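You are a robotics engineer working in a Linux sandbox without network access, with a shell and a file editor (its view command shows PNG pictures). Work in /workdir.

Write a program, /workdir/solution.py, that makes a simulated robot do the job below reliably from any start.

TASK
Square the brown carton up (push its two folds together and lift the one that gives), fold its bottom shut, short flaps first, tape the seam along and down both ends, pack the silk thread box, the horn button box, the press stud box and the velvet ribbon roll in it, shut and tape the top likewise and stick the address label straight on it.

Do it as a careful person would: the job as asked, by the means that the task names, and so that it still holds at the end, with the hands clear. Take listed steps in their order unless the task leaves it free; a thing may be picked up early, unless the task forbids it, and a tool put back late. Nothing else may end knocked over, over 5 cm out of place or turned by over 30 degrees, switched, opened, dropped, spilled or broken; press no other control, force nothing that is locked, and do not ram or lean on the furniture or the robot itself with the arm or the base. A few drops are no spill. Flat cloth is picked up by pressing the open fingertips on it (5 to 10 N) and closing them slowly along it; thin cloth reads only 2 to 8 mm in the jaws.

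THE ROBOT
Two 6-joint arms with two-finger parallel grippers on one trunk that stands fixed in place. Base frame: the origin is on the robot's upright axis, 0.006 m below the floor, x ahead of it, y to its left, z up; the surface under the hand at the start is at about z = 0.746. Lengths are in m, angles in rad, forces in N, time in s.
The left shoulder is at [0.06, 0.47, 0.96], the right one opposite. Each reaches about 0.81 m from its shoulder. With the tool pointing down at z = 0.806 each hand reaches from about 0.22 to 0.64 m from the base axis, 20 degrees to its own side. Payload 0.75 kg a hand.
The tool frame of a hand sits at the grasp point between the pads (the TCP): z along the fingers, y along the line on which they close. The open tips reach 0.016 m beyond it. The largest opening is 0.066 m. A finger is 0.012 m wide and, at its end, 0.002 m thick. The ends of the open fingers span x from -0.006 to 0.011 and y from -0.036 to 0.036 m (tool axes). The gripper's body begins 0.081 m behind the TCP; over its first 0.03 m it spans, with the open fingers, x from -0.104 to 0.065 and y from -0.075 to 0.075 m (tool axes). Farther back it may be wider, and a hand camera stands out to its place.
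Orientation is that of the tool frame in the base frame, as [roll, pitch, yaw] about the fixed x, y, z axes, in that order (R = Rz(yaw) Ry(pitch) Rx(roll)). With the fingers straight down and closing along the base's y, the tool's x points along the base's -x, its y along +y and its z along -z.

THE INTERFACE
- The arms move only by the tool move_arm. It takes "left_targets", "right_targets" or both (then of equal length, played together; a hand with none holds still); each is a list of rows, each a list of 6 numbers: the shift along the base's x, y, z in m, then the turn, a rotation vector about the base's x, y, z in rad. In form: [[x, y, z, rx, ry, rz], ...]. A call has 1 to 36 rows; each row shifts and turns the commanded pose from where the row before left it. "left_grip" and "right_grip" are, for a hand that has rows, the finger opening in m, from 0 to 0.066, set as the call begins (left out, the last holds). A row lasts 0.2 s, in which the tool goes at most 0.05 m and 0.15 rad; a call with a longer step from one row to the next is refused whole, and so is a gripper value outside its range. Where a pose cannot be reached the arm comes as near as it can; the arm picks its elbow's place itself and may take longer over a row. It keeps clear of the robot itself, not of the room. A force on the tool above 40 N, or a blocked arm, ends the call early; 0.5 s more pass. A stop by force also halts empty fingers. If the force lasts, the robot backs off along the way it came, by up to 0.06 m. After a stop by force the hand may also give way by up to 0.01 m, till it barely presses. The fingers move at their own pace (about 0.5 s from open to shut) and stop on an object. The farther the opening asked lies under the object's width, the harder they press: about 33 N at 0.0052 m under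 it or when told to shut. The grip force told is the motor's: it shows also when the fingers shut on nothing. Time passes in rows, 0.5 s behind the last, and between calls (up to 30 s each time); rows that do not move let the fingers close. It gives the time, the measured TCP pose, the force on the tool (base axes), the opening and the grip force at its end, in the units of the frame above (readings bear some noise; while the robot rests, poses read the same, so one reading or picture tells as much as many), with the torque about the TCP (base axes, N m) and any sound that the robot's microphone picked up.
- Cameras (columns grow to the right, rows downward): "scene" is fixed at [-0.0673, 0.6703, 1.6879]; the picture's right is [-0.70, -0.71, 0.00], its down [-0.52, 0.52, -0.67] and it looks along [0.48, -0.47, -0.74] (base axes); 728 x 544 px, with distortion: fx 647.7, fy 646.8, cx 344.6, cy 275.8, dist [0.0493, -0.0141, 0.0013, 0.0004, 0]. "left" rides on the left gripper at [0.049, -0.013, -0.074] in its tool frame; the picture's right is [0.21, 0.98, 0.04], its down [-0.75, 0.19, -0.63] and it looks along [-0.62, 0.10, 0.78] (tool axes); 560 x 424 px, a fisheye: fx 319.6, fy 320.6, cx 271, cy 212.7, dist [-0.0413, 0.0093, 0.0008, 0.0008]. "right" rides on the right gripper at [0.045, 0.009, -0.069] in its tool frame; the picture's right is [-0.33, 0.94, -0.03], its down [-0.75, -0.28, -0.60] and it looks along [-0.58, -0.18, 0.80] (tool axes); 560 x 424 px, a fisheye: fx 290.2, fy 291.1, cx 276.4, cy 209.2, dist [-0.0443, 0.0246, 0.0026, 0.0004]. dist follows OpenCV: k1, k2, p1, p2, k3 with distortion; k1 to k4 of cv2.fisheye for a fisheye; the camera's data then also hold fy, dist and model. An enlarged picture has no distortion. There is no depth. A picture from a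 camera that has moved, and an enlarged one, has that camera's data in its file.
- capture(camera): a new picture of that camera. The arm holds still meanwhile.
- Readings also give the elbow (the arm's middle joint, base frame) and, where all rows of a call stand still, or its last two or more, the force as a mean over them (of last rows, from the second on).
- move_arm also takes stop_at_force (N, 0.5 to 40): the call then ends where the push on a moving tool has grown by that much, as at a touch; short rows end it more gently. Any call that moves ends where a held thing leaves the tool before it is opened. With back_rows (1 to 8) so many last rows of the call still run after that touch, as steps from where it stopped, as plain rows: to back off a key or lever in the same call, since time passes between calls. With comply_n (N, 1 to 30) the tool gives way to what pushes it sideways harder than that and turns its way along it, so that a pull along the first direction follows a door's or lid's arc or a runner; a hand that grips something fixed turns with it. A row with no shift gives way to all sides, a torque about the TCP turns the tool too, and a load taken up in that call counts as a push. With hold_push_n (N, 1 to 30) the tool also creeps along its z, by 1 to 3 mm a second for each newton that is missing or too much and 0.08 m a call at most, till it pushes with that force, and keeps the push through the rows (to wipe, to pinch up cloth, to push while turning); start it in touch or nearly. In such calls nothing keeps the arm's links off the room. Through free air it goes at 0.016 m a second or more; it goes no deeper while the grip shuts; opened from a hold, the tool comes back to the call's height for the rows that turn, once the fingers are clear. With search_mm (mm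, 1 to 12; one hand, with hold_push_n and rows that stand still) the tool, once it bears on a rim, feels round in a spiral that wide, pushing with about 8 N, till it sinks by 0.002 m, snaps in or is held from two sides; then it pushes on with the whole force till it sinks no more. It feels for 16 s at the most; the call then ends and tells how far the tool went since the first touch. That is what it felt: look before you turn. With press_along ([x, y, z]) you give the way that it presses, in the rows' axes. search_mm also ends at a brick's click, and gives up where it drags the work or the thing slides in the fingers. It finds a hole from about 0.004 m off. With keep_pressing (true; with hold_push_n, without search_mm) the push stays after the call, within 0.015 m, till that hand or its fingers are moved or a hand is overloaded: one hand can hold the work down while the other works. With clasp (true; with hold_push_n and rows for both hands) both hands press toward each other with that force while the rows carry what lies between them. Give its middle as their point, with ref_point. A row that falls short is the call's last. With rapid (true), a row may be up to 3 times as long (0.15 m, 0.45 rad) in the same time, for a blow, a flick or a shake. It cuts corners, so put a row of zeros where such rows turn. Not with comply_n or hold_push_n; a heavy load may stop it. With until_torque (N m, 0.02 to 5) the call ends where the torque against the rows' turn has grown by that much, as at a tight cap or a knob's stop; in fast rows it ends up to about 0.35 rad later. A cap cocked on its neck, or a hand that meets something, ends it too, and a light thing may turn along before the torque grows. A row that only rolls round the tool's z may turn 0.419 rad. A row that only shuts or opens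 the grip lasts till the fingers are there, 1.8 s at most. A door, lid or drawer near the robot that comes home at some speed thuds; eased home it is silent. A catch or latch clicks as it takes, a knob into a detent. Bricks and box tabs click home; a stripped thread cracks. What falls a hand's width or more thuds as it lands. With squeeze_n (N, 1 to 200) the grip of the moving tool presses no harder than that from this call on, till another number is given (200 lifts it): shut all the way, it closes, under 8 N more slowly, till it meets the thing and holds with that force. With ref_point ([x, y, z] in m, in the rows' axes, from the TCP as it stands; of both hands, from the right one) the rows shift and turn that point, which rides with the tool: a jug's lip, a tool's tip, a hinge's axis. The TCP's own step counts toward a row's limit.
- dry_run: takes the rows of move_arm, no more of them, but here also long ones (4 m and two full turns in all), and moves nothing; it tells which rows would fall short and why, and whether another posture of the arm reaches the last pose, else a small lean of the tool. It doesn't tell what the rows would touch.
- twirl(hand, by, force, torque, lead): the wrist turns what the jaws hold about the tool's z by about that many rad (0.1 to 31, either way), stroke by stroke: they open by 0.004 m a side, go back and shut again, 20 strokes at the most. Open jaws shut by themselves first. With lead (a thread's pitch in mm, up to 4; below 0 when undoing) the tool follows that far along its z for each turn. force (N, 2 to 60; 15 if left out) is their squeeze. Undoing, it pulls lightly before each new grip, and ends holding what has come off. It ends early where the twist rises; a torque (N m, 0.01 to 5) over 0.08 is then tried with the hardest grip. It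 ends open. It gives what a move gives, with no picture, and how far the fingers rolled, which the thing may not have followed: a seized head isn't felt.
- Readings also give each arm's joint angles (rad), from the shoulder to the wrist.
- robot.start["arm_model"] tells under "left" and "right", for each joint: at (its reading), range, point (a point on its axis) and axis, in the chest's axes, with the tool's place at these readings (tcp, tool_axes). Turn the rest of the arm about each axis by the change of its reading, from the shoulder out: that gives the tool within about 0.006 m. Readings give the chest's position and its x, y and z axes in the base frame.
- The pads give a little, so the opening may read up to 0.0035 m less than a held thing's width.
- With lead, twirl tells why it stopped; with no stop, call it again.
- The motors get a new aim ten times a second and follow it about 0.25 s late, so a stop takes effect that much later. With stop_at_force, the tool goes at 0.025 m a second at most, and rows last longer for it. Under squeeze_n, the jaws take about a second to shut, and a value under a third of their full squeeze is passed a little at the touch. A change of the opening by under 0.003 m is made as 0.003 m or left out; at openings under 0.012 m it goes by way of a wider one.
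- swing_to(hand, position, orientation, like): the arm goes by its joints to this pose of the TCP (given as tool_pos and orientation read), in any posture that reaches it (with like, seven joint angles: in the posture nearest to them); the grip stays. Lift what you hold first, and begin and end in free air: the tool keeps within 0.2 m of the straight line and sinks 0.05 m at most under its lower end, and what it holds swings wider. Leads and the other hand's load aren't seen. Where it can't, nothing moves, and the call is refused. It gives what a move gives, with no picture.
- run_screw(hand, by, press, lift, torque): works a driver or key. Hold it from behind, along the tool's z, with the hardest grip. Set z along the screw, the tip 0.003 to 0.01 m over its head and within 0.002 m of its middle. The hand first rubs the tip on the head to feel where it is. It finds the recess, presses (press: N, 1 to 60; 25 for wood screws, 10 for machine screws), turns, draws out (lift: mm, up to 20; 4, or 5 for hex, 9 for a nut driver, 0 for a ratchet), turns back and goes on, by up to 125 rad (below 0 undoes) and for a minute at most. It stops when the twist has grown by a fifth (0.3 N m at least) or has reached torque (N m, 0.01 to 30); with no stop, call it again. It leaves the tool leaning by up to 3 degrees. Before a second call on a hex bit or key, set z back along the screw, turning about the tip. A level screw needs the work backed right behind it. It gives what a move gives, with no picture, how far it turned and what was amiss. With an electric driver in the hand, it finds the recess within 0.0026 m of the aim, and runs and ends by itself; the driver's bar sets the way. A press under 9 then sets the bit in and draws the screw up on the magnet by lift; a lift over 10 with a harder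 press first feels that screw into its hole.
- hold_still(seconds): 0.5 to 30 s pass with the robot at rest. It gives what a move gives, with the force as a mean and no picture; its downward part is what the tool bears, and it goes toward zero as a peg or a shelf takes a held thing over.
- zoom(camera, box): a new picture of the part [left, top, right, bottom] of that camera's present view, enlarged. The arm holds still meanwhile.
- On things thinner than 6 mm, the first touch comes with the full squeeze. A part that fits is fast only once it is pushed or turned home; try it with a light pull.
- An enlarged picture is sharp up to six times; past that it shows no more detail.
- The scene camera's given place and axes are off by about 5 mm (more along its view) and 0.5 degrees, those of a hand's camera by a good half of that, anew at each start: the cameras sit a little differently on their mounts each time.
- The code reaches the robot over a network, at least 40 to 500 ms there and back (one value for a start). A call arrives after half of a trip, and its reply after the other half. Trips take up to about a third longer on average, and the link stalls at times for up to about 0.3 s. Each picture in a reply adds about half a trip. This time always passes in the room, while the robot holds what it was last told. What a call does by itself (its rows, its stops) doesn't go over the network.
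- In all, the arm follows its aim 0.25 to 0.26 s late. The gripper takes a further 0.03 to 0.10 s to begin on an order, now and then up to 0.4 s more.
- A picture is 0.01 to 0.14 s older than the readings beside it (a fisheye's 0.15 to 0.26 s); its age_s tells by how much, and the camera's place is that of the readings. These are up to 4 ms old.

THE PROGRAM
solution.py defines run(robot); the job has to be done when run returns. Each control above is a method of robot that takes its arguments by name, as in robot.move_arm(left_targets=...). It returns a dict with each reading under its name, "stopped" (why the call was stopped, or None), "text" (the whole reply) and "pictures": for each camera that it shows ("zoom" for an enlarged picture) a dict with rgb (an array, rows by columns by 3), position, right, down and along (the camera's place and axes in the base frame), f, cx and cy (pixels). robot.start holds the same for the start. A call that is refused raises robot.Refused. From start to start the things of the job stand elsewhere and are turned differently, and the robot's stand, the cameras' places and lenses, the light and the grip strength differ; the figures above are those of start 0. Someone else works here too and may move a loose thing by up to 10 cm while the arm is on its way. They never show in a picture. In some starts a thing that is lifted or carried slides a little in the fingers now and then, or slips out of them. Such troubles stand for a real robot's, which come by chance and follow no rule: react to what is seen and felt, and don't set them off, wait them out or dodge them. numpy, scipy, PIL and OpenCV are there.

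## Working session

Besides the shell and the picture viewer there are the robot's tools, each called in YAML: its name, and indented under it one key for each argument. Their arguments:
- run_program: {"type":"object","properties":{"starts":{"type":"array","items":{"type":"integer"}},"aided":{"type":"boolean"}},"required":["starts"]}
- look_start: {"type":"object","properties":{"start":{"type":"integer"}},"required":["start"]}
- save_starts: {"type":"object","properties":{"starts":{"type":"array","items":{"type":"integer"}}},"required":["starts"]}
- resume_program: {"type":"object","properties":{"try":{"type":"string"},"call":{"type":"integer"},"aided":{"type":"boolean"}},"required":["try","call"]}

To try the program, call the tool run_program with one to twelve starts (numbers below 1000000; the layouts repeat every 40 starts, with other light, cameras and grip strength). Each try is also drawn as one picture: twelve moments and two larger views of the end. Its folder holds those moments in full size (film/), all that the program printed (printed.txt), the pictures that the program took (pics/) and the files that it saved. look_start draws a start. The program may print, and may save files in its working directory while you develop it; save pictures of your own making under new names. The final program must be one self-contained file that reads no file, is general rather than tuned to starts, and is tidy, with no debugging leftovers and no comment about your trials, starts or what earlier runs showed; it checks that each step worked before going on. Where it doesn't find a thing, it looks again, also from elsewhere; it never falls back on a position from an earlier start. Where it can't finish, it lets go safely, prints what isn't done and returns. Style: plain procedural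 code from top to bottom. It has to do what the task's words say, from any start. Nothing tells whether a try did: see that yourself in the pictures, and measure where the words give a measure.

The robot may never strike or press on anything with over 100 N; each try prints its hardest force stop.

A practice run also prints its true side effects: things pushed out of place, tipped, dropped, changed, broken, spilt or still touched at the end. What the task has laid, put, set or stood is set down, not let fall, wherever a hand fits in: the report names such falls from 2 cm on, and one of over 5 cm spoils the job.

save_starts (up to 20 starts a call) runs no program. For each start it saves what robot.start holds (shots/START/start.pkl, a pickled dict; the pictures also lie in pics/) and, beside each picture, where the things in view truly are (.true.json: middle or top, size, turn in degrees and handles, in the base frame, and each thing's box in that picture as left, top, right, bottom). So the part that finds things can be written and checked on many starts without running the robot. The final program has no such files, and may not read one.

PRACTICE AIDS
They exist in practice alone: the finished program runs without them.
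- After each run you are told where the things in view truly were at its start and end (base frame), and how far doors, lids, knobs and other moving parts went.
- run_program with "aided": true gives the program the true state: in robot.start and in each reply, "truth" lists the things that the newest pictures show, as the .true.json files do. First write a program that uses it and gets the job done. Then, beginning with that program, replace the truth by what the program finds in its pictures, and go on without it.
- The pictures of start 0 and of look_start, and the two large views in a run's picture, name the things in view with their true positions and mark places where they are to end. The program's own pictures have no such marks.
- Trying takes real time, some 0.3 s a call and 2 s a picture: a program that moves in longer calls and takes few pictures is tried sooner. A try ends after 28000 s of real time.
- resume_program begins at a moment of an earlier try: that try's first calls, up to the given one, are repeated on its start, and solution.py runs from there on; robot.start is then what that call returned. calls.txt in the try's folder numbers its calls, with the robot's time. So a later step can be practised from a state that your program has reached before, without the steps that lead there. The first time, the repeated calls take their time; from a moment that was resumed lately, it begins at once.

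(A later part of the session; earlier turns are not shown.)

```bash
cd /workdir && sed -n 560,880p src/5_job.py
```

```text
def gun_way(gun, turn):
    """The poses in which the right hand comes down on the gun's handle. They keep the wrist from going straight."""
    g, k = gun
    return [(g + k @ HANDLE + Z * up, k @ spin(Z, turn) @ spin(X, turn / 2 + bank) @ GUN_GRASP)
            for up, bank in ((0.11, 8), (0.08, 8), (0.05, 6), (0.025, 3), (0, 0))]


def best_gun_way(gun):
    """The room that the bare hand has on its best way to the gun at a place, and that way."""
    held, S["held"]["right"] = S["held"]["right"], []
    ways = [(min(0.008, margin("right", way, 0.05, touch=("board",), skip=("gun",))), way)
            for way in (gun_way(gun, turn) for turn in (0, 3, 6, 9, 12))]
    S["held"]["right"] = held
    return max(ways, key=lambda both: both[0])


def gun_room(place):
    return apart(gun_blocks(*place), STAND + blocks_but("board", "gun"))


def gun_place(aside):
    """The nearest place where the gun lies free and can be taken, from one this far to the right of its first."""
    shifts = sorted(product(np.arange(-0.03, 0.1, 0.015), np.arange(-0.075, 0.05, 0.015), (0, 0.01, 0.02)), key=np.linalg.norm)
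    (o, b), (g, k) = S["board"], S["home"]
    places = ((g + k @ [x, y - aside, 0], k @ spin(Z, 800 * turn)) for x, y, turn in shifts)
    return choose("lay the tape gun down", (place for place in places if np.all(np.abs((place[0] - o) @ b)[:2] < BOARD - 0.02)),
                  lambda place: min(best_gun_way(place)[0], gun_room(place)), 0.008)


def gun_near(place, far, degrees):
    g, k = S["gun"]
    return np.linalg.norm(g - place[0]) < far and abs(heading_of(k[:, 0] @ place[1])) < degrees


def gun_stayed():
    """Look at the gun, and tell whether it lies where it was thought to."""
    before = S["gun"]
    find_gun()
    return gun_near(before, 0.015, 10)


def grip_handle():
    if not 0.017 < grip("right", 0.0, squeeze_n=200) < 0.027:
        raise Trouble("the tape gun's handle was missed")


def drag_gun(goal):
    """Take the gun's handle from above, and drag the gun to another place."""
    def ways():
        g, k = S["gun"]
        short = heading_of(goal[1][:, 0] @ k)
        for turn, tilt, roll in product((short, short - math.copysign(360, short)), (0, -12, 12, -24), (180, 0)):
            places = [(g + (goal[0] - g) * min(1, 1.5 * part), k @ spin(Z, turn * part ** 1.5)) for part in np.linspace(0, 1, 13)]
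            way = dragging(g + k @ (HANDLE + [-0.025, 0, 0.004]), k @ tool(tilt, 0, roll), places)
            yield [(way[0][0] + Z * 0.09, way[0][1]), *way, (way[-1][0] + Z * 0.09, way[-1][1])], places

    def best_way():
        return choose("drag the tape gun", ways(), lambda both: min(
            margin("right", both[0], 0.05, touch=("board",), skip=("gun",)),
            min(map(gun_room, both[1][2:])) - min(0, gun_room(S["gun"]) - 0.004)), 0.008)[0]

    for _ in range(3):
        travel("right", best_way(), 0.05)
        if gun_stayed():
            break
    way = best_way()
    travel("right", way)
    settle("right")
    go("right", *way[1], step=0.012)
    grip_handle()
    move(right=way[2:-1], step=0.008, turn=0.06)
    grip("right", 0.05)
    note_lying_gun(*goal)
    go("right", *way[-1])
    find_gun()


def raising_way(at, lift):
    """The poses in which the gun is tipped up on its nose, lifted and swung round. Held level, it would swivel in the jaws."""
    (g, k), (p, m) = S["gun"], at
    nose = g + k @ (ROLLER * [1, 1, 0] + X * ROLLER_RADIUS)
    handy = SHOULDER["right"] + unit((p - SHOULDER["right"]) * [1, 1, 0]) * 0.37
    way = []
    for part in np.linspace(0, 1, 7)[1:]:
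        tip = spin(k[:, 1], 66 * part)
        way.append((np.r_[(p + (handy - p) * part)[:2], (nose + tip @ (p - nose))[2] + 0.01], spin(Z, 24 * part) @ tip @ m))
    p, m = way[-1]
    return way + [(p + Z * lift, spin(Z, turn) @ m) for turn in np.linspace(0, 130, 7)]


def take_gun():
    """Take the tape gun by its handle, after dragging it to where the hand has room for that, and bring it to the carton."""
    for _ in range(4):
        if best_gun_way(S["gun"])[0] < 0.002 or not gun_near(S["home"], 0.15, 35):
            drag_gun(gun_place(0.0))
        travel("right", best_gun_way(S["gun"])[1], 0.05)
        if gun_stayed() and best_gun_way(S["gun"])[0] > -0.001:
            break
    else:
        raise Trouble("the tape gun doesn't come within reach")
    way = best_gun_way(S["gun"])[1]
    move(right=way[1:3])
    settle("right")
    move(right=way[3:], step=0.008)
    grip_handle()
    note_gun(*gun_in_jaws(np.zeros(6)))
    raising = choose("raise the tape gun", (raising_way(way[-1], lift) for lift in (0.05, 0.1, 0.15, 0.2)),
                     lambda poses: margin("right", poses[6:], 0.022, beside=resting("left")))
    move(right=raising[:6], step=0.006, turn=0.035)
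    move(right=raising[6:], step=0.012)
    travel("right", taping_way(-45))
    slip = find_roller()
    if np.linalg.norm(slip[:3]) > 0.007 or np.linalg.norm(slip[3:]) > 22 * DEG:
        raise Trouble("the tape gun has slid in the jaws")


def put_gun_back(aside):
    """Lay the gun down about this far to the right of its first place. If it hangs lower than it should, it is let go sooner."""
    place = gun_place(aside)
    way = best_gun_way(place)[1]
    travel("right", way)
    with suppress(Trouble):
        find_roller()
    lowest = min(c[2] - np.abs(k[2]) @ half for c, k, half in moved(S["held"]["right"], *way[-1]))
    way = [(p + Z * np.clip(place[0][2] - lowest - 0.007, 0, 0.025), m) for p, m in way]
    move(right=way[1:4])
    settle("right")
    move(right=way[4:], step=0.006)
    grip("right", 0.05)
    hold("right")
    note_lying_gun(*place)
    move(right=way[3::-1])


def roller_at(along, up, lean):
    """The hand's pose for the roller's middle at a place over the seam (mm), the handle trailing by lean."""
    c, k = S["carton"]
    offset, gun = S["roller"]
    m = k @ spin(X, lean) @ np.column_stack([-Z, -Y, -X]) @ gun.T
    return c + k @ [0, along / 1000, LID + up / 1000] - m @ offset, m


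def taping_way(lean):
    stops = [(-160, -30, 0), (-95, -46, 0), (-95, -8, 0), (-125, 30, 0), *((y, 1, 0) for y in range(-100, -20, 10)), (60, 1, -20),
             (130, 26, lean + 10), (138, 15, lean), (95, -50, lean), (100, -50, -25), (145, -50, -25), (145, 50, -25)]
    return [roller_at(*stop) for stop in stops]


def roll_on(*stops, step=0.006):
    """Lead the roller through stops; tells what was heard."""
    move(right=[roller_at(*stop) for stop in stops], step=step, turn=0.06)
    return str(S["reply"].get("heard") or "")


def roll_wall(end, first, last, lean):
    """Press the roller on an end wall till the tape is heard to take, and roll it on to another height.
    The gun gives way backward and downward, so the aim lies inside the wall and higher. Gives where it ends."""
    def pressed(depth, up):
        return end - math.copysign(1, end) * depth, up + depth * (0.1 - 0.0055 * lean), lean

    roll_on(pressed(-14, first), step=0.01)
    settle("right")
    for depth in range(8, 45, 4):
        if "rip" in roll_on(pressed(depth, first)):
            along = pressed(max(depth, 16) + 9, 0)[0]
            roll_on(pressed(depth + 4, first), (along, (3 * first + last) / 4, lean), (along, last, lean))
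            return along
    raise Trouble("the tape doesn't take")


def tape():
    """Lay one strip up the right end, along the seam and down the left end, while the left hand holds the carton."""
    c, k = S["carton"]
    top = c + Z * LID
    end = (HALF[1] + CARD / 2 + ROLLER_RADIUS) * 1000
    lean = choose("tape the seam", (-62, -58, -55, -52, -48), lambda lean: margin("right", taping_way(lean)[-6:], 0.022, skip=CARTON), 0.008, -0.005)
    swept = [b for stop in ((-30, 12, 0), (20, 12, -10), (60, 12, -20), (110, 12, -30), (end, -40, lean))
             for q in postures("right", [roller_at(*stop)])[1] for b in arm_blocks("right", q, 0.022)]
    pin("left", *S["pinned"]["left"], 16)
    roll_wall(-end, -48, -8, 0)
    roll_on((-end - 4, -4, 0), (-end - 4, 32, 0), (-94, 32, 0), step=0.01)
    roll_on((-94, 1, 0))
    roll_on((-30, 1, 0))
    unpin("left")
    hold_down(([(top + k @ [sign * 0.058, y, z], k @ tool(tilt, -90 - sign * turn, roll)) for z in (0.03, 0)]
               for y, sign, tilt, turn, roll in
               product((0.045, 0.07, 0.085), (1, -1), (40, 50, 60, 70), (45, 35, 60, 25), (180, 0, 90, -90, 135, -135))), 0.0, swept, 16)
    roll_on((20, 1, -10), (60, 1, -20))
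    roll_on((112, 2, -30))
    roll_on((end + 10, 26, lean + 10), (end + 18, 15, lean), step=0.01)
    along = roll_wall(end, -14, -48, lean)
    roll_on((along + 4, -48, -30))
    roll_on((end + 25, -48, -25), step=0.01)
    S["taped"] = True
    roll_on((end + 25, 50, -18), (0, 70, -10), (-end, 70, 0), step=0.02)
    unpin("left")


# ---------------------------------------------------------------- turning over and packing

def turning_way(option):
    """The right hand's poses to pinch the lower near flap, to roll the carton over and to let it down."""
    yaw, tilt = option
    c, k = S["carton"]
    floor = S["board"][0][2]
    middle, _, half = closed_block(c, k)
    spot = np.array([-HALF[0], 0.022 - HALF[1], -0.102])
    p, m = c + k @ spot, k @ tool(tilt, 90, 0)
    pinching = [(p - k[:, 1] * 0.05 + Z * 0.03, m), (p - k[:, 1] * 0.045, m), (p, m)]
    lowering = []
    for part in np.linspace(1, 0, 7):
        level = spin(Z, yaw * part) @ S["place"][1]
        edge = np.r_[S["place"][0][:2], floor - 0.005] + level[:, 1] * (HALF[1] - 0.012)
        lowering.append((edge + level @ spin(X, (tilt - 90) * part) @ (spot * [-1, 1, -1] + [0, -HALF[1], LID]),
                         level @ tool(45 + 45 * part, 90, 180)))
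    goal = lowering[0][0] - lowering[0][1] @ m.T @ (p - middle)
    rolling = []
    for part in np.linspace(0, 1, 13):
        heading = np.interp(part, [0, 1], [heading_of(m[:, 2]), heading_of(lowering[0][1][:, 2])])
        turned = tool(min(90, tilt + 60 * part), heading, 180 * part)
        centre = middle + (goal - middle) * part
        centre[2] = floor + np.abs((turned @ m.T @ k)[2]) @ half + 0.04
        rolling.append((centre + turned @ m.T @ (p - middle), turned))
    return pinching, rolling, lowering


def lifted_off(p, m):
    return p + Z * 0.06, tool(30, heading_of(m[:, 2]), 180)


def turning_margin(option):
    pinching, rolling, lowering = turning_way(option)
    bare = margin("right", [*pinching, *rolling, *lowering, lifted_off(*lowering[-1])], 0.02, skip=CARTON)
    hold("right", "carton", [closed_block(*S["carton"])], pinching[-1])
    laden = margin("right", rolling, skip=CARTON)
    hold("right")
    return min(bare, laden)


def turn_over():
    """Pinch the right end of the lower near flap while the left hand holds the carton, roll the carton over
    onto its left edge, and let it swivel down in the pinch."""
    c, k = S["carton"]
    option = choose("turn the carton over", product((-15, -30, 0, -45), (55, 50, 45)), turning_margin, 0.008)
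    pinching, rolling, lowering = turning_way(option)
    travel("right", pinching + rolling + lowering, 0.036)
    hold_down(([(c + k @ [-0.055, y, LID + z], m) for z in (0.03, 0)] for y, (_, m) in
               product((0.03, 0.06, 0.08), slanting((-90, -110, -70, -130)))), 0.0, resting("right"), 7)
    go("right", *pinching[1])
    settle("right")
    go("right", *pushing("right", *pinching[2], k[:, 1] * 5), step=0.008)
    if np.linalg.norm(pose("right")[0] - pinching[2][0]) > 0.012:
        go("right", *pinching[1], step=0.008)
        raise Trouble("the lower flap doesn't give way")
    nip("right")
    go("right", *pinching[2])
    unpin("left")
    rest("left")
    hold("right", "carton")
    move(right=rolling + lowering[:1], step=0.015)
    hold("right")
    move(right=lowering, step=0.008)
    grip("right", 0.02)
    go("right", *lifted_off(*lowering[-1]), step=0.015)
    note_carton(np.r_[S["place"][0][:2], S["board"][0][2] + LID], S["place"][1], [0, 0, 0, 10])
    S["taped"] = False


def open_up():
    """Crease all four flaps outward, so that a hand will fit inside."""
    index = {"left": 0, "right": 2}

    def way(side, option, part=1.0):
        return pinch_way(index[side], option[1:], option[0] * part)

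    centre_carton()
    if max(S["flaps"][::2]) > -15:
        options = {"left": product((-65, -58, -50), (0.03, 0.05, 0.01, -0.01), (40, 30, 50, 20), (1, -1)),
                   "right": product((-65, -58), (0, -0.03, 0.03), (-30, -40, -50, -15), (1, -1))}
        plan = choose_pair("open the long flaps", options, way,
                           lambda side, option: margin(side, way(side, option), 0.02, skip=[FLAPS[index[side]]]), 0.036, 0.008)
        ways = {side: way(side, plan[side]) for side in SIDES}
        pinch(ways)
        move(**{side: ways[side][2:] for side in SIDES}, turn=0.07)
        wait(6)
        release({side: way(side, plan[side], 0.55) for side in SIDES})
        note_flaps({index[side]: plan[side][0] / 2 for side in SIDES})
        centre_carton()
    if max(S["flaps"][1::2]) > -15:
        bend_short_flaps(-55)
        centre_carton()
    if max(S["flaps"]) > -10:
        raise Trouble("the top flaps don't stay open")


def fetch(name):
    """Get one of the goods into the right hand."""
    if not handy("right", name, 26) and (handy("left", name) or not handy("right", name)):
        hand_over("left", name)
    pick("right", name)


def packing_way(name, across, along):
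    """The right hand's poses down into a quarter of the carton, leaning toward the middle."""
    c, k = S["carton"]

    def way(y, m):
        p, m = lowered("right", c + k @ [across * 0.035, along * y, 2 * CARD - LID], m)
        return [(p - k[:, 1] * along * back + Z * up, m) for back, up in ((0.015, 0.19), (0.015, 0.09), (0.005, 0.05), (0, 0.015), (0, 0))]

    ways = (way(y, k @ spin(Y, -across * bank) @ spin(X, along * pitch) @ spin(Z, turn) @ S["held"]["right"][0][1].T)
            for y, pitch, bank, turn in product((0.044, 0.04), (10, 5, 15, 0, 20, -8, -16), (15, 12, 18, 21), (90, -90)))
    return choose(f"pack the {name}", ways, lambda poses: margin("right", poses, width("right") + 0.008, touch=("board",)), 0.01, -0.004)


def pack(name, *quarter):
    """Set one of the goods down on the carton's floor, unless it is in there."""
    find_goods()
    rest("right")
    find_carton("right")
    if distance(S["room"][name][0][0][None], [tube_block(*S["carton"])]) > -0.01:
```

```bash
cd /workdir && sed -n 880,1170p src/5_job.py; cat src/3_things.py
```

```text
    if distance(S["room"][name][0][0][None], [tube_block(*S["carton"])]) > -0.01:
        if np.linalg.norm((S["carton"][0] - S["place"][0])[:2]) > 0.04:
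            centre_carton()
        fetch(name)
        travel("right", packing_way(name, *quarter))
        find_carton()
        way = packing_way(name, *quarter)
        travel("right", way)
        move(right=way[1:3], step=0.02)
        settle("right")
        move(right=way[3:], step=0.008)
        if pose("right")[0][2] < way[-1][0][2] + 0.012:
            let_go("right", name)
        move(right=way[3::-1], step=0.015)
        if S["load"]["right"]:
            raise Trouble(f"the {name} doesn't get down to the carton's floor")
    del S["room"][name]
    S["packed"].append(name)


# ---------------------------------------------------------------- the label

def peeling_way(tilt, turn, roll):
    """The left hand's poses to the label's free end, and up with it."""
    o, b = S["label"]
    p, m = o - b[:, 0] * 0.043, b @ spin(Y, tilt) @ tool(90, turn, roll)
    return [(p - m[:, 2] * 0.04 + Z * 0.05, m), (p - m[:, 2] * 0.035, m), (p, m), (p + Z * 0.04 - b[:, 0] * 0.012, m), (p + Z * 0.11, m)]


def laying_ways(turn, roll):
    """Ways for the left hand to lay the label along the seam, and to slip off it."""
    c, k = S["carton"]
    for tilt in (35, 42, 50, 28):
        m = k @ spin(Z, -90) @ spin(Y, tilt) @ tool(90, turn, roll)
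        yield [(c + k @ [0, y, LID + z], m) for y, z in ((0.055, 0.11), (0.055, 0.06), (0.055, 0.016), (0.1, 0.022), (0.13, 0.07))]


def laying_margin(way):
    return margin("left", way, 0.012, touch=CARTON)


def peel_label():
    """Peel the label off its feeder with the left hand."""
    def room(option):
        return min(margin("left", peeling_way(*option), 0.024, touch=("label", "feeder")), max(map(laying_margin, laying_ways(*option[1:]))))

    centre_carton()
    watch("left", S["label"][0], 0.3)
    find_label()
    option = choose("take the label", ((tilt, turn, roll) for turn, tilt, roll in product((0, -15, 15, -30), (20, 28, 36), (90, -90))), room)
    way = peeling_way(*option)
    travel("left", way, 0.024)
    go("left", *way[1])
    settle("left")
    go("left", *way[2], step=0.006)
    grip("left", 0.0, squeeze_n=200)
    move(left=way[3:], step=0.005)
    if label_at(*S["label"], ["right"], ("label", "feeder")) is not None:
        raise Trouble("the label has stayed on its feeder")
    S["room"]["label"], S["label grip"] = [], option[1:]
    hold("left", "label", [block(way[-1][0], S["label"][1] @ spin(Y, option[0] + 15), (0, -38, -10), (105, 38, 10))])


def stick_label():
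    """Lay the label along the seam with the left hand, and press it on with the right."""
    c, k = S["carton"]

    def dab(y, m):
        return [(c + k @ [0, y, LID + z], m) for z in (0.04, -0.01, 0.04)]

    if S["load"]["left"]:
        way = choose("lay the label on", laying_ways(*S["label grip"]), laying_margin)
        travel("left", way)
        settle("left")
        move(left=way[1:3], step=0.006)
        hold("left", "label")
    m = choose("press the label on", (k @ tool(*v) for v in product((20, 30, 10), (90, 60, 120, 30), (0, 180, 90, -90))),
               lambda m: margin("right", dab(-0.01, m)[:2], touch=CARTON, beside=resting("left")))
    travel("right", dab(-0.01, m), 0.0)
    if S["load"]["left"]:
        pin("right", c + k @ [0, -0.01, LID], m, 8)
        grip("left", 0.012)
        hold("left")
        move(left=way[3:], step=0.005)
        unpin("right")
    rest("left")
    for y in (0.015, 0.04, 0.06, -0.035):
        move(right=dab(y, m), step=0.01)
    see_carton()
    c, k = S["carton"]
    turn = label_at(c + k @ [0, 0.012, LID], k @ spin(Z, 90), SIDES, CARTON)
    if turn is None or abs(turn) > 10:
        raise Trouble("the label doesn't lie straight on the carton")


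# ---------------------------------------------------------------- the steps
# Each step begins with a look, so that it can be tried again, and ends with a check.

def prepare():
    for side in SIDES:
        take_up(side)
    survey()


def take_stock():
    o, b = S["board"]
    S["gun"], S["label"] = (o + b @ [0, -0.32, 0], b @ spin(Z, 10)), (o + b @ [0.08, 0.3, 0.075], b)
    watch("left", o + b @ [0, 0.3, 0], 0.33, tilts=(0, 10, 20))
    watch("right", S["gun"][0], 0.33, tilts=(0, 10, 20))
    find_gun()
    find_label()
    find_goods()
    S["home"], S["place"] = S["gun"], work_place()


def lay_out():
    """Bring the flat carton to where both hands have room at its folds."""
    find_flat()
    find_goods()
    for _ in range(4):
        goal, S["tilt"] = flat_place()
        make_room(goal, S["tilt"])
        if goal is S["flat"]:
            break
        slide(flat_block(*S["flat"])[0] + Z * 0.006, flat_way(goal))
        rest("right")
        find_flat()


def erect():
    for _ in range(2):
        if S["lifted"]:
            rest("left", "right")
            if abs(find_lying()[2]) < 35:
                return
        else:
            lay_out()
        square_up()
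    raise Trouble("the carton has sprung back")


def stand():
    if "carton" not in S:
        rest("left", "right")
        stand_up(*find_lying())


def stiffen():
    """Crease the short flaps. They then give more easily than the open tube shears or slides."""
    centre_carton()
    for i in (1, 3):
        if S["flaps"][i] < 12:
            crease(i)
            centre_carton()
    if min(S["flaps"][1::2]) < 8:
        raise Trouble("the short flaps haven't taken a crease")


def shut_flaps():
    """Fold the upper flaps shut, and see that the left hand has a finger well on each of the long ones."""
    centre_carton()
    if is_shut():
        hold_seam()
    else:
        if min(S["flaps"][1::2]) < 45 and S["flaps"][0] < 25:
            bend_short_flaps(105)
            centre_carton()
            if min(S["flaps"][1::2]) < 35:
                stiffen()
                raise Trouble("the short flaps don't stay in")
        fold_shut()
    rest("right")
    find_carton("right")
    (c, k), (p, m) = S["carton"], pose("left")
    tips = np.abs((p - c + np.outer([-0.034, 0.034], m[:, 1])) @ k)
    if tips[:, 0].min() < 0.012 or np.any(tips[:, 1:] > [0.099, LID + 0.012]) or not is_shut():
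        raise Trouble("the flaps aren't held flat")


def seal(aside):
    """Fold the upper flaps shut and tape them."""
    if not S["taped"]:
        shut_flaps()
        if not attempt(take_gun, hands=["right"]):
            raise Trouble("the tape gun can't be taken")
        tape()
        put_gun_back(aside)
    see_carton()
    found = np.nan
    for turn in (0, 60, 80):
        watch("right", S["carton"][0], 0.38, turn)
        found = np.fmax(found, seen_tape(look(*SIDES, at=S["carton"][0])))
        if np.all(found >= 0.1):
            break
    if np.nanmin(found) < 0.1:
        S["taped"] = False
        raise Trouble("the tape has a gap")


def upend():
    centre_carton()
    turn_over()


def tidy_gun(aside):
    """See that the gun lies about this far to the right of its first place."""
    goal = gun_place(aside) if aside else S["home"]
    watch("right", S["gun"][0], 0.33)
    find_gun()
    if not gun_near(goal, 0.03, 18):
        drag_gun(goal)
    if not gun_near(goal, 0.03, 18):
        raise Trouble("the tape gun is out of its place")


STEPS = [("finding the board", prepare), ("finding the things", take_stock), ("squaring the carton up", erect),
         ("standing it up", stand), ("creasing the short flaps", stiffen),
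         ("shutting and taping the bottom", seal, 0.07), ("putting the tape gun aside", tidy_gun, 0.07),
         ("turning the carton over", upend), ("opening the top", open_up),
         *((f"packing the {name}", pack, name, *place) for name, place in zip(GOODS, ((1, 1), (-1, 1), (-1, -1), (1, -1)))),
         ("shutting and taping the top", seal, 0.0), ("putting the tape gun in its place", tidy_gun, 0.0),
         ("peeling the label off", peel_label), ("sticking it on", stick_label)]


def draw_back(side):
    """Take a hand a little away from whatever it is near."""
    p, m = aim(side)
    ways = [[(p + by * part, m) for part in (0.3, 0.6, 1)] for by in (
        Z * up - m[:, 2] * back for up, back in ((0, 0), (0.03, 0.06), (0.07, 0.03), (0.1, 0), (0, 0.08), (0.18, 0)))]
    move(**{side: choose("draw back", ways, lambda way: margin(side, way[-1:], width(side), beside=resting(other(side))), least=-0.9)}, step=0.012)


def free_hand(side):
    """Put down what a hand holds, or note where it has dropped that, and take the hand clear. The label stays in it."""
    wait(1)
    load, gripping = S["load"][side], width(side) > 0.0008 and S["reply"][side + "_grasp_force"] > 4
    if side in S["pinned"]:
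        unpin(side)
    if load in ("gun", *GOODS) and gripping:
        draw_back(side)
        if load == "gun":
            return put_gun_back(0.0)
        return set_down(side, load, board_spots(lambda p: np.linalg.norm(p - aim(side)[0])), lambda: True)
    if load in GOODS:
        let_go(side, load)
    elif load == "gun":
        c, k, _ = moved(S["held"][side], *pose(side))[0]
        note_lying_gun(ground(c), spin(Z, heading_of(k[:, 0])))
    elif load == "carton" and gripping:
        shift(side, -Z * 0.04, step=0.006)
    if load != "label":
        hold(side)
        if gripping:
            grip(side, min(0.066, width(side) + 0.016))
    draw_back(side)


def succeeds(step, *args):
    try:
        step(*args)
        return True
    except Exception as trouble:
        print("Trouble:", trouble if isinstance(trouble, Trouble) else repr(trouble))
        return False


def attempt(step, *args, hands=SIDES[::-1]):
    """Try a step a few times; after each failure the hands put down what they hold."""
    for _ in range(4):
        if succeeds(step, *args):
            return True
        if not all([any(succeeds(free_hand, side) for _ in range(4)) for side in hands]):
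            break
    return False


def run(robot):
    S.clear()
    S.update(robot=robot, reply=robot.start, room={}, load=dict.fromkeys(SIDES), held={side: [] for side in SIDES}, packed=[], pinned={},
             lifted=False, taped=False)
    note_errors(np.zeros(42))
    for side in SIDES:
        reset_aim(side)
    for i, (_, *step) in enumerate(STEPS):
        if not attempt(*step):
            for side in SIDES[::-1] if "place" in S else ():
                succeeds(rest, side)
            print("Not done:", ", ".join(what for what, *_ in STEPS[i:]))
            return


# ---------------------------------------------------------------- the things of the job
# The standing carton has x across the seam, y along it and z up, from the middle of its walls.
# Its walls and upper flaps count round from +x; a flap's angle is 0 upright and 90 shut.

BOARD = np.array([0.18, 0.43])
HALF = np.array([0.0765, 0.1065])
HINGE = np.array([0.0505, 0.0465])
FLAP, CARD = 0.075, 0.0035
LID = HINGE[0] + CARD / 2
FLAPS = ("far flap", "left flap", "near flap", "right flap")
CARTON = ("walls", *FLAPS)
GOODS = {"silk thread box": (85, 45, 32), "horn button box": (60, 48, 30), "press stud box": (70, 42, 26),
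         "velvet ribbon roll": (52, 52, 28)}
HANDLE, ROLLER, ROLLER_RADIUS = np.array([-0.03, -0.017, 0.016]), np.array([0.141, -0.051, 0.029]), 0.012
GUN_GRASP = tool(36, 0, 180)


def wall_frame(c, k, i, shear):
    """The middle of a wall, and axes with x out of its outer face and z up."""
    return c + k @ spin(Z, 90 * i + shear * (1 - i % 2)) @ X * HALF[i % 2], k @ spin(Z, 90 * i + shear * (i % 2))


def flap_frame(c, k, i, angle):
    """The middle of a flap's crease, and axes with x out of its outer face and z toward its edge."""
    o, m = wall_frame(c, k, i, S["shear"])
    return o + m[:, 2] * HINGE[i % 2], m @ spin(Y, -angle)


def flap_block(c, k, i, angle):
    wide = HALF[1 - i % 2] * 1000 - 1
    return block(*flap_frame(c, k, i, angle), (-2, -wide, 0), (2, wide, FLAP * 1000))


def note_carton(c, k, flaps, shear=0.0):
    S.update(carton=(c, k), flaps=list(flaps), shear=shear)
    wide, high, depth = 1000 * HALF[::-1], 1000 * HINGE, 1000 * (c - S["board"][0])[2]
    S["room"]["walls"] = [block(*wall_frame(c, k, i, shear), (-2, -wide[i % 2], -depth), (2, wide[i % 2], high[i % 2]))
                          for i in range(4)]
    for i, name in enumerate(FLAPS):
        S["room"][name] = [flap_block(c, k, i, flaps[i])]


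def note_flaps(angles):
    note_carton(*S["carton"], [angles.get(i, a) for i, a in enumerate(S["flaps"])], S["shear"])


def flat_block(o, k):
    return block(o, k, (-126, -362, 0), (126, 0, 12))


def tube_block(c, k):
    return c, k, np.r_[HALF + CARD / 2, HINGE[0] + FLAP]


def closed_block(c, k):
    return block(c, k, (-79, -109, -126), (79, 109, 53))


def gun_blocks(g, m):
    return [block(g, m, *corners) for corners in (
        ((-20, -24, 0), (90, 40, 58)), ((3, -47, 0), (67, 63, 58)), ((-153, -32, 12), (-20, -2, 46)),
        ((60, -63, 0), (153, -25, 58)))]


def note_lying_gun(g, m):
    S["gun"], S["room"]["gun"] = (g, m), gun_blocks(g, m)


def ground(p):
    """The place under a point, on the board or on the table beside it."""
    o, b = S["board"]
    return np.r_[p[:2], o[2] - 0.012 * np.any(np.abs((p - o) @ b)[:2] > BOARD)]
```

```bash
cd /workdir && sed -n 1,330p src/4_sight.py
```

```text
# ---------------------------------------------------------------- cameras
# S["errors"] has, for each camera, its shift and turn on its mount; for a hand's camera there follow
# its arm's joint offsets and the shift and turn of that arm's base.

PART = {"left": slice(0, 18), "right": slice(18, 36), "scene": slice(36, 42)}
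ARM_SPREAD = np.array([3, 3, 3, 4, 4, 4, 15, 7, 7, 35, 30, 30, 3, 2, 2, 5, 6, 1]) / 1000
ERROR_SPREAD = np.r_[ARM_SPREAD, ARM_SPREAD, [0.007] * 3, [0.009] * 3]
STRAY = np.repeat([0.0007, 0.002], 3)


def note_errors(errors):
    S["errors"] = errors
    for side in SIDES:
        e = errors[PART[side]]
        ZERO[side], BASE[side] = e[6:12], (SHOULDER[side] + e[12:15], rot(e[15:]))


def placed(camera, errors):
    """A camera with the place and axes that follow from these errors."""
    name, (p, m), (o, b) = camera["name"], camera["mount"], (np.zeros(3), np.eye(3))
    e = errors[PART[name]]
    if name in SIDES:
        o, b = chain(camera["joints"] + e[6:12], SHOULDER[name] + e[12:15], rot(e[15:]))[2:]
    return dict(camera, position=o + b @ (p + e[:3]), axes=b @ rot(e[3:6]) @ m)


def prepared(name, picture):
    """A picture with its camera's true place, its slopes of brightness, and what the robot hides in it."""
    p, m = np.array(picture["position"]), np.column_stack([picture[axis] for axis in ("right", "down", "along")])
    camera = dict(picture, name=name, mount=(p, m), robot=STAND + [upper_arm(side, joints(side)) for side in SIDES])
    free = np.ones(picture["rgb"].shape[:2], np.float32)
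    for side in SIDES:
        if side != name:
            camera["robot"] += arm_blocks(side, joints(side), width(side))
            continue
        o, b = as_read(side, joints(side))
        camera.update(mount=((p - o) @ b, b.T @ m), joints=joints(side) - ZERO[side])
        for finger in np.split(fingers(width(side)), 2):
            cv2.fillConvexPoly(free, cv2.convexHull(project(dict(camera, axes=m), o + finger @ b.T).astype(np.int32)), 0)
    camera["free"] = cv2.erode(free, np.ones((13, 13)), borderValue=0)
    camera["shade"] = np.log(cv2.GaussianBlur(np.float32(picture["rgb"]), (0, 0), 1.0) + 15)
    camera["slopes"] = [cv2.Sobel(camera["shade"], -1, *order) / 8 * camera["free"][..., None] for order in ((1, 0), (0, 1))]
    return placed(camera, S["errors"])


def look(*names, at=None, span=0.2):
    """New pictures of these cameras, and an enlarged one of the scene round a point if it is in view."""
    wait(0.5)
    cameras = [prepared(name, S["robot"].capture(camera=name)["pictures"][name]) for name in names]
    if at is not None:
        scene = S["scene"]
        size, middle = np.array(scene["free"].shape[::-1]), project(scene, at)
        half = size / size[1] * min(size[1] / 2, span * scene["f"] / np.linalg.norm(at - scene["position"]))
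        if np.all(middle > 0) and np.all(middle < size):
            middle = np.clip(middle, half, size - half)
            box = np.r_[middle - half, middle + half].astype(int).tolist()
            cameras.append(prepared("scene", S["robot"].zoom(camera="scene", box=box)["pictures"]["zoom"]))
    return cameras


def project(camera, points):
    x, y, z = np.moveaxis((points - camera["position"]) @ camera["axes"], -1, 0)
    k = camera.get("dist")
    if camera.get("model") == "fisheye":
        r = np.hypot(x, y) + 1e-12
        t = np.minimum(np.arctan2(r, z), 1.5)
        s = t * (1 + k[0] * t ** 2 + k[1] * t ** 4 + k[2] * t ** 6 + k[3] * t ** 8) / r
        x, y = x * s, y * s
    else:
        x, y = x / np.maximum(z, 1e-3), y / np.maximum(z, 1e-3)
        if k is not None:
            r = np.minimum(x * x + y * y, 1.2)
            s = 1 + k[0] * r + k[1] * r ** 2 + k[4] * r ** 3
            x, y = x * s + 2 * k[2] * x * y + k[3] * (r + 2 * x * x), y * s + k[2] * (r + 2 * y * y) + 2 * k[3] * x * y
    return np.stack([camera["cx"] + camera["f"] * x, camera["cy"] + camera.get("fy", camera["f"]) * y], -1)


def sample(image, pixels):
    return cv2.remap(image, pixels.astype(np.float32), None, cv2.INTER_LINEAR)


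# ---------------------------------------------------------------- fitting edges to pictures
# Edges are an array of short strokes, each a pair of points.

RED, BLUE = 0, 2


def strokes(*chains):
    """Edges along chains of corners, which are given in mm."""
    found = []
    for corners in map(np.array, chains):
        for a, b in zip(corners, corners[1:]):
            n = max(1, round(np.linalg.norm(b - a) / 7))
            found.append((a + np.outer((np.arange(n) + 0.5) / n, b - a))[:, None] + np.outer([0, 1], unit(b - a)))
    return np.vstack(found) / 1000


def hidden(eye, points, blocks):
    """Which points lie behind blocks."""
    if not blocks:
        return np.zeros(len(points), bool)
    c, m, half = (np.array(v) for v in zip(*blocks))
    start, ray = (eye - c[:, None]) @ m, (points - eye) @ m + 1e-12
    ends = (-half[:, None] - start) / ray, (half[:, None] - start) / ray
    enter, leave = np.minimum(*ends).max(-1), np.maximum(*ends).min(-1)
    return ((enter < leave) & (leave > 0) & (enter < 1 - 0.007 / np.linalg.norm(points - eye, axis=1))).any(0)


def in_view(camera, points, blocks):
    free = sample(camera["free"], project(camera, points)[None])[0] > 0.9
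    return free & ~hidden(camera["position"], points, [*blocks, *camera["robot"]])


def trace(camera, edges):
    """Where strokes lie in a picture, and their normals there."""
    pixels, ahead = project(camera, edges).swapaxes(0, 1)
    return pixels, (ahead - pixels)[:, ::-1] * [-1, 1] / np.linalg.norm(ahead - pixels, axis=1, keepdims=True)


def crossings(camera, pixels, normals, reach, rising):
    """How clearly an edge crosses each normal, from 0 to 1, at each pixel within reach.
    If a colour channel is named as rising, it must get brighter along the normal."""
    places = pixels[:, None] + normals[:, None] * np.arange(-reach, reach + 1)[:, None]
    gx, gy = (sample(slope, places) for slope in camera["slopes"])
    nx, ny = normals.T[..., None, None]
    across, along = gx * nx + gy * ny, gy * nx - gx * ny
    steep = np.abs(across).max(-1) if rising is None else across[..., rising]
    clear = np.maximum(steep - 1.5 * np.abs(along).max(-1), 0) * (steep >= ndimage.maximum_filter1d(steep, 3))
    return clear / (clear + (0.04 if rising else 0.012))


def fit(model, mean, cov, rising=None, rounds=3):
    """Bring edges onto those in the pictures. model(values) lists (camera, edges, hiding blocks) for each picture;
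    mean and cov tell what is known of the values. Gives the new mean and cov, and how clearly each stroke was found."""
    root, random, n = np.linalg.cholesky(cov), np.random.default_rng(0), len(mean)
    u, info, found = np.zeros(n), np.eye(n), np.zeros(1)
    for scope, thin in ((1, 3), (0.3, 1), (0.1, 1))[:rounds]:
        views, *nudged = (model(mean + root @ (u + d)) for d in np.vstack([np.zeros(n), np.eye(n) * 0.01]))
        rows, traced = [], []
        for i, (camera, edges, blocks) in enumerate(views):
            seen = np.flatnonzero(in_view(camera, edges[::thin, 0], blocks)) * thin
            if len(seen):
                pixels, normals = trace(camera, edges[seen])
                rows.append(np.column_stack([((project(v[i][0], v[i][1][seen, 0]) - pixels) * normals).sum(1) * 100 for v in nudged]))
                traced.append((camera, pixels, normals))
        if not rows:
            break
        slope = np.vstack(rows)
        reach = int(min(90, 8 + 2.5 * scope * np.percentile(np.linalg.norm(slope, axis=1), 90)))
        clear = np.vstack([crossings(*t, reach, rising) for t in traced])
        peaks = np.argsort(-clear)[:, :8]
        clear, peaks = np.take_along_axis(clear, peaks, 1), peaks - reach
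        steps, each = np.arange(-reach, reach + 1)[:, None], np.arange(len(slope))
        tries = random.normal(0, scope, (2000, n)) * np.linspace(0, 1.6, 2000)[:, None] ** 0.5

        def look_up(table):
            return table[each, np.clip(np.rint(tries @ slope.T), -reach, reach).astype(int) + reach]

        for blur, keep in ((reach / 10 + 1.5, 40), (reach / 25 + 1.5, 16), (1.2, 8)):
            near = clear[:, None] * np.exp(-0.5 * np.float32((peaks[:, None] - steps) / blur) ** 2)
            pull, weight = np.take_along_axis(peaks, near.argmax(2), 1), near.max(2)
            weight[:, [0, -1]] = 0
            for _ in range(4):
                tries = tries[np.argsort(((tries + u) ** 2).sum(1) - 2 * look_up(weight).sum(1))[:keep]]
                weighted = look_up(weight)[:, None] * slope.T / (2 * blur) ** 2
                infos = weighted @ slope + np.eye(n)
                tries = np.linalg.solve(infos, weighted @ look_up(pull)[..., None] - u[:, None])[..., 0]
        u, info, found = u + tries[0], infos[0], look_up(weight)[0]
    return mean + root @ u, root @ np.linalg.inv(info) @ root.T, found


def oblong(x, y, z, middle=(0, 0)):
    return [(middle[0] + i * x, middle[1] + j * y, z) for i, j in ((1, 1), (-1, 1), (-1, -1), (1, -1), (1, 1))]


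def circle(radius, z, middle=(0, 0)):
    return [(middle[0] + radius * math.cos(a), middle[1] + radius * math.sin(a), z) for a in np.linspace(0, 2 * np.pi, 37)]


def put(edges, o, m):
    return o + edges @ m.T


# These two have the dark board to their left. The flat carton is counted from the middle of its left fold.
BOARD_EDGES = strokes(oblong(*BOARD * 1000, 0), oblong(*BOARD * 1000, -12))
FLAT_EDGES = strokes([(126, -4, 6), (126, -146, 8)], [(126.5, -154, 13), (126.5, -356, 13)], [(0, 1.5, 7), (46, 1.5, 7)],
                     [(54, -2.3, 7.5), (120, -2.3, 7.5)], [(120, -357, 13), (54, -357, 13)], [(46, -361, 12.5), (0, -361, 12.5)],
                     [(120, -147.3, 12.5), (54, -147.3, 12.5)], [(54, -152.6, 13), (120, -152.6, 13)])
FLAT_EDGES = np.vstack([FLAT_EDGES, FLAT_EDGES[:, ::-1] * [-1, 1, 1]])


def standing(v):
    """A place and level axes from x, y, z and a turn."""
    return np.array(v[:3]), rot(Z * v[3])


def best_fit(model, seeds, cov, rising=None):
    """The best fit from several first guesses."""
    fits = sorted((fit(model, seed, cov, rising, 1) for seed in seeds), key=lambda f: -(f[2] - 0.2).sum())
    return max((fit(model, f[0], cov, rising) for f in fits[:3]), key=lambda f: (f[2] - 0.2).sum())


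def match(views):
    """How well edges lie on those in the pictures as they are. Of strokes that cover each other only one counts."""
    total = 0.0
    for camera, edges, blocks in views:
        seen = in_view(camera, edges[:, 0], blocks)
        if seen.any():
            pixels, normals = trace(camera, edges[seen])
            i, j = KDTree(pixels).query_pairs(7, output_type="ndarray").T
            covered = j[(j - i > 3) & (np.abs(((pixels[i] - pixels[j]) * normals[i]).sum(1)) < 3) & (np.abs((normals[i] * normals[j]).sum(1)) > 0.95)]
            gains = crossings(camera, pixels, normals, 3, None)[:, 1:-1].max(1) - 0.25
            total += gains.sum() - gains[np.unique(covered)].clip(0).sum()
    return total


# ---------------------------------------------------------------- finding things
# A shape gives a thing's edges and blocks from its x, y, z, turn and further values.
# A hue is a direction in the plane of red against green and blue against green.

EYE, GAZE = np.array([0.045, 0, -0.087]), unit([-0.45, 0, 0.9])
HUES = dict(zip(GOODS, np.array([(0.22, 0.3), (-0.24, -0.33), (-0.12, 0.26), (0.8, -0.15)])))
CREAM = np.array([0.04, -0.11])
HUB = np.array([0.036, 0.0087, 0])
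GUN_EDGES = strokes(circle(54.2, 54.3, HUB * 1000), circle(37.8, 54.3, HUB * 1000), oblong(65, 11, 42.8, (-87, -17.7)))
LABEL_EDGES = strokes(oblong(57, 38, 0))
FLAP_EDGES = [strokes([(0, -y, 4), (0, -y, 75), (0, y, 75), (0, y, 4)]) for y in (104, 74)]
WALL_EDGES = [[strokes([(1, -y, z), (1, y, z), (1, y, -low), (1, -y, -low)]) for y, z, low in walls]
              for walls in (((107, 50.5, 52), (77, 46.5, 50)), ((107, 50.5, 125.5), (77, 46.5, 123)))]


def watch(side, target, far, turn=0, tilts=(20, 10, 30, 0)):
    """Take a free hand to where its camera sees a point from its own side."""
    heading = heading_of(target - SHOULDER[side]) + turn
    poses = ((target - m @ (EYE + GAZE * (far + more)), m) for more in (0, 0.06, -0.06, 0.12) for m in (
        tool(tilt, heading + swing, 0) for swing, tilt in product((0, 20, -20, 40, -40), tilts)))
    travel(side, [choose("look", poses, lambda at: margin(side, [at], 0.066, beside=resting(other(side))))], 0.066)


def rest(*sides):
    """Take hands out of the way, to where they overlook the work place."""
    for side in sides:
        watch(side, S["place"][0] + Z * 0.02, 0.55 if side == "left" else 0.38)


def chroma(camera, points):
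    shade = sample(camera["shade"], project(camera, points))
    return shade[..., ::2] - shade[..., 1:2] - S["cast"][camera["name"]]


def tinted(camera, points, hue):
    tint = chroma(camera, points)
    return tint @ unit(hue) > np.maximum(0.45 * np.linalg.norm(hue), 0.9 * np.linalg.norm(tint, axis=2))


def cream_tops(cameras, hue, around, blocks):
    """The likeliest places, level with a point and round it, of a cream top on something that has a hue."""
    grid = around + np.moveaxis(np.mgrid[-0.3:0.3:0.005, -0.6:0.6:0.005, :1], 0, -1)[:, :, 0]
    cream, tint = np.zeros((2, *grid.shape[:2]))
    for camera in cameras:
        seen = in_view(camera, grid.reshape(-1, 3), blocks).reshape(tint.shape)
        bright = sample(camera["shade"], project(camera, grid))[..., 1] > np.percentile(camera["shade"][..., 1], 99) - 0.5
        cream += seen & bright & (np.linalg.norm(chroma(camera, grid) - CREAM, axis=2) < 0.16)
        tint += seen & ~bright & tinted(camera, grid, hue)
    cream = ndimage.gaussian_filter(cream, 3.5) - ndimage.gaussian_filter(cream, 8)
    votes = cream * np.minimum(ndimage.gaussian_filter(tint, 5), 0.1)
    peaks = (cream == ndimage.maximum_filter(cream, 7)) & (votes > 0.001)
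    return grid[peaks][np.argsort(-votes[peaks])[:4]]


def round_about(mean):
    return [np.r_[mean[:4] + [x, y, 0, turn], mean[4:]] for x, y, turn in
            product(np.arange(-0.09, 0.1, 0.045), np.arange(-0.09, 0.1, 0.045), (-0.25, 0, 0.25))]


def shown(cameras, shape, blocks):
    """The model of a shape in pictures, among other blocks."""
    def model(v):
        edges, own = shape(v)
        return [(camera, edges, [*own, *blocks]) for camera in cameras]
    return model


def looks(what, target, *sides, span=0.2):
    """Pictures of a place: first from where the hands are, then with these free hands taken elsewhere."""
    yield look(*SIDES, at=target, span=span)
    for far, turn in ((0.3, 0), (0.36, 40), (0.42, -40)):
        for side in sides:
            watch(side, target, far + 0.12 * (len(sides) - 1) * (side == "left"), turn)
        yield look(*SIDES, at=target, span=span + 0.1)
    raise Trouble(f"the {what} can't be found")


def locate(what, shape, mean, spread, least, own, *sides, rising=None):
    """Fit a shape where it is thought to be, or else round about; own names its blocks in the room."""
    for cameras in looks(what, shape(mean)[0].mean((0, 1)), *sides):
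        for seeds in ([mean], round_about(mean)):
            v, _, found = best_fit(shown(cameras, shape, blocks_but("leaflet", "board", *own)), seeds, np.diag(spread) ** 2, rising)
            if found.mean() > least and len(found) > 30:
                return v


def table_model(cameras, flat):
    """The board, and the flat carton if asked, as the cameras see them. The values are the errors,
    the board's place and turn, the carton's x, y and turn, and a stray shift and turn of the camera."""
    def model(v):
        edges = [put(BOARD_EDGES, *standing(v[42:46]))] + [put(FLAT_EDGES, *standing(v[[46, 47, 44, 48]]))] * flat
        errors = v[:42] + np.tile(np.r_[v[49:], np.zeros(12)], 3)[:42]
        board = block(*standing(v[42:46]), (-179, -429, -12), (179, 429, 0))
        return [(placed(camera, errors), np.vstack(edges), [board]) for camera in cameras]
    return model


def find_board():
    """First values for the table's model, from a look over the whole table."""
    middle = np.array([0.45, -0.2, 0.752])
    cov = np.diag(np.r_[ERROR_SPREAD, 0.025, 0.025, 0.01, 0.05, 0.02, 0.02, 0.08, STRAY] ** 2)
    watch("left", middle + Y * 0.25, 0.45, tilts=(0, 10))
    watch("right", middle - Y * 0.05, 0.5, -30, (0, 10))
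    for cameras in looks("board with the flat carton", middle, *SIDES, span=1):
        seeds = (np.r_[S["errors"], middle + [x, y, 0], turn, np.zeros(9)] for x, y, turn in
                 product(np.arange(-0.09, 0.1, 0.06), np.arange(-0.3, 0.25, 0.06), np.arange(-0.3, 0.31, 0.12)))
        v = best_fit(table_model(cameras, False), seeds, cov, RED)[0]
        o, b = standing(v[42:46])
        seeds = (np.r_[v[:46], seed[[0, 1, 3]], v[49:]] for seed in round_about(np.r_[o + b[:, 1] * 0.18, v[45]]))
        v, _, found = best_fit(table_model(cameras, True), seeds, cov, RED)
        if found.mean() > 0.45:
            return np.r_[S["errors"], v[42:]], cov, cameras
```

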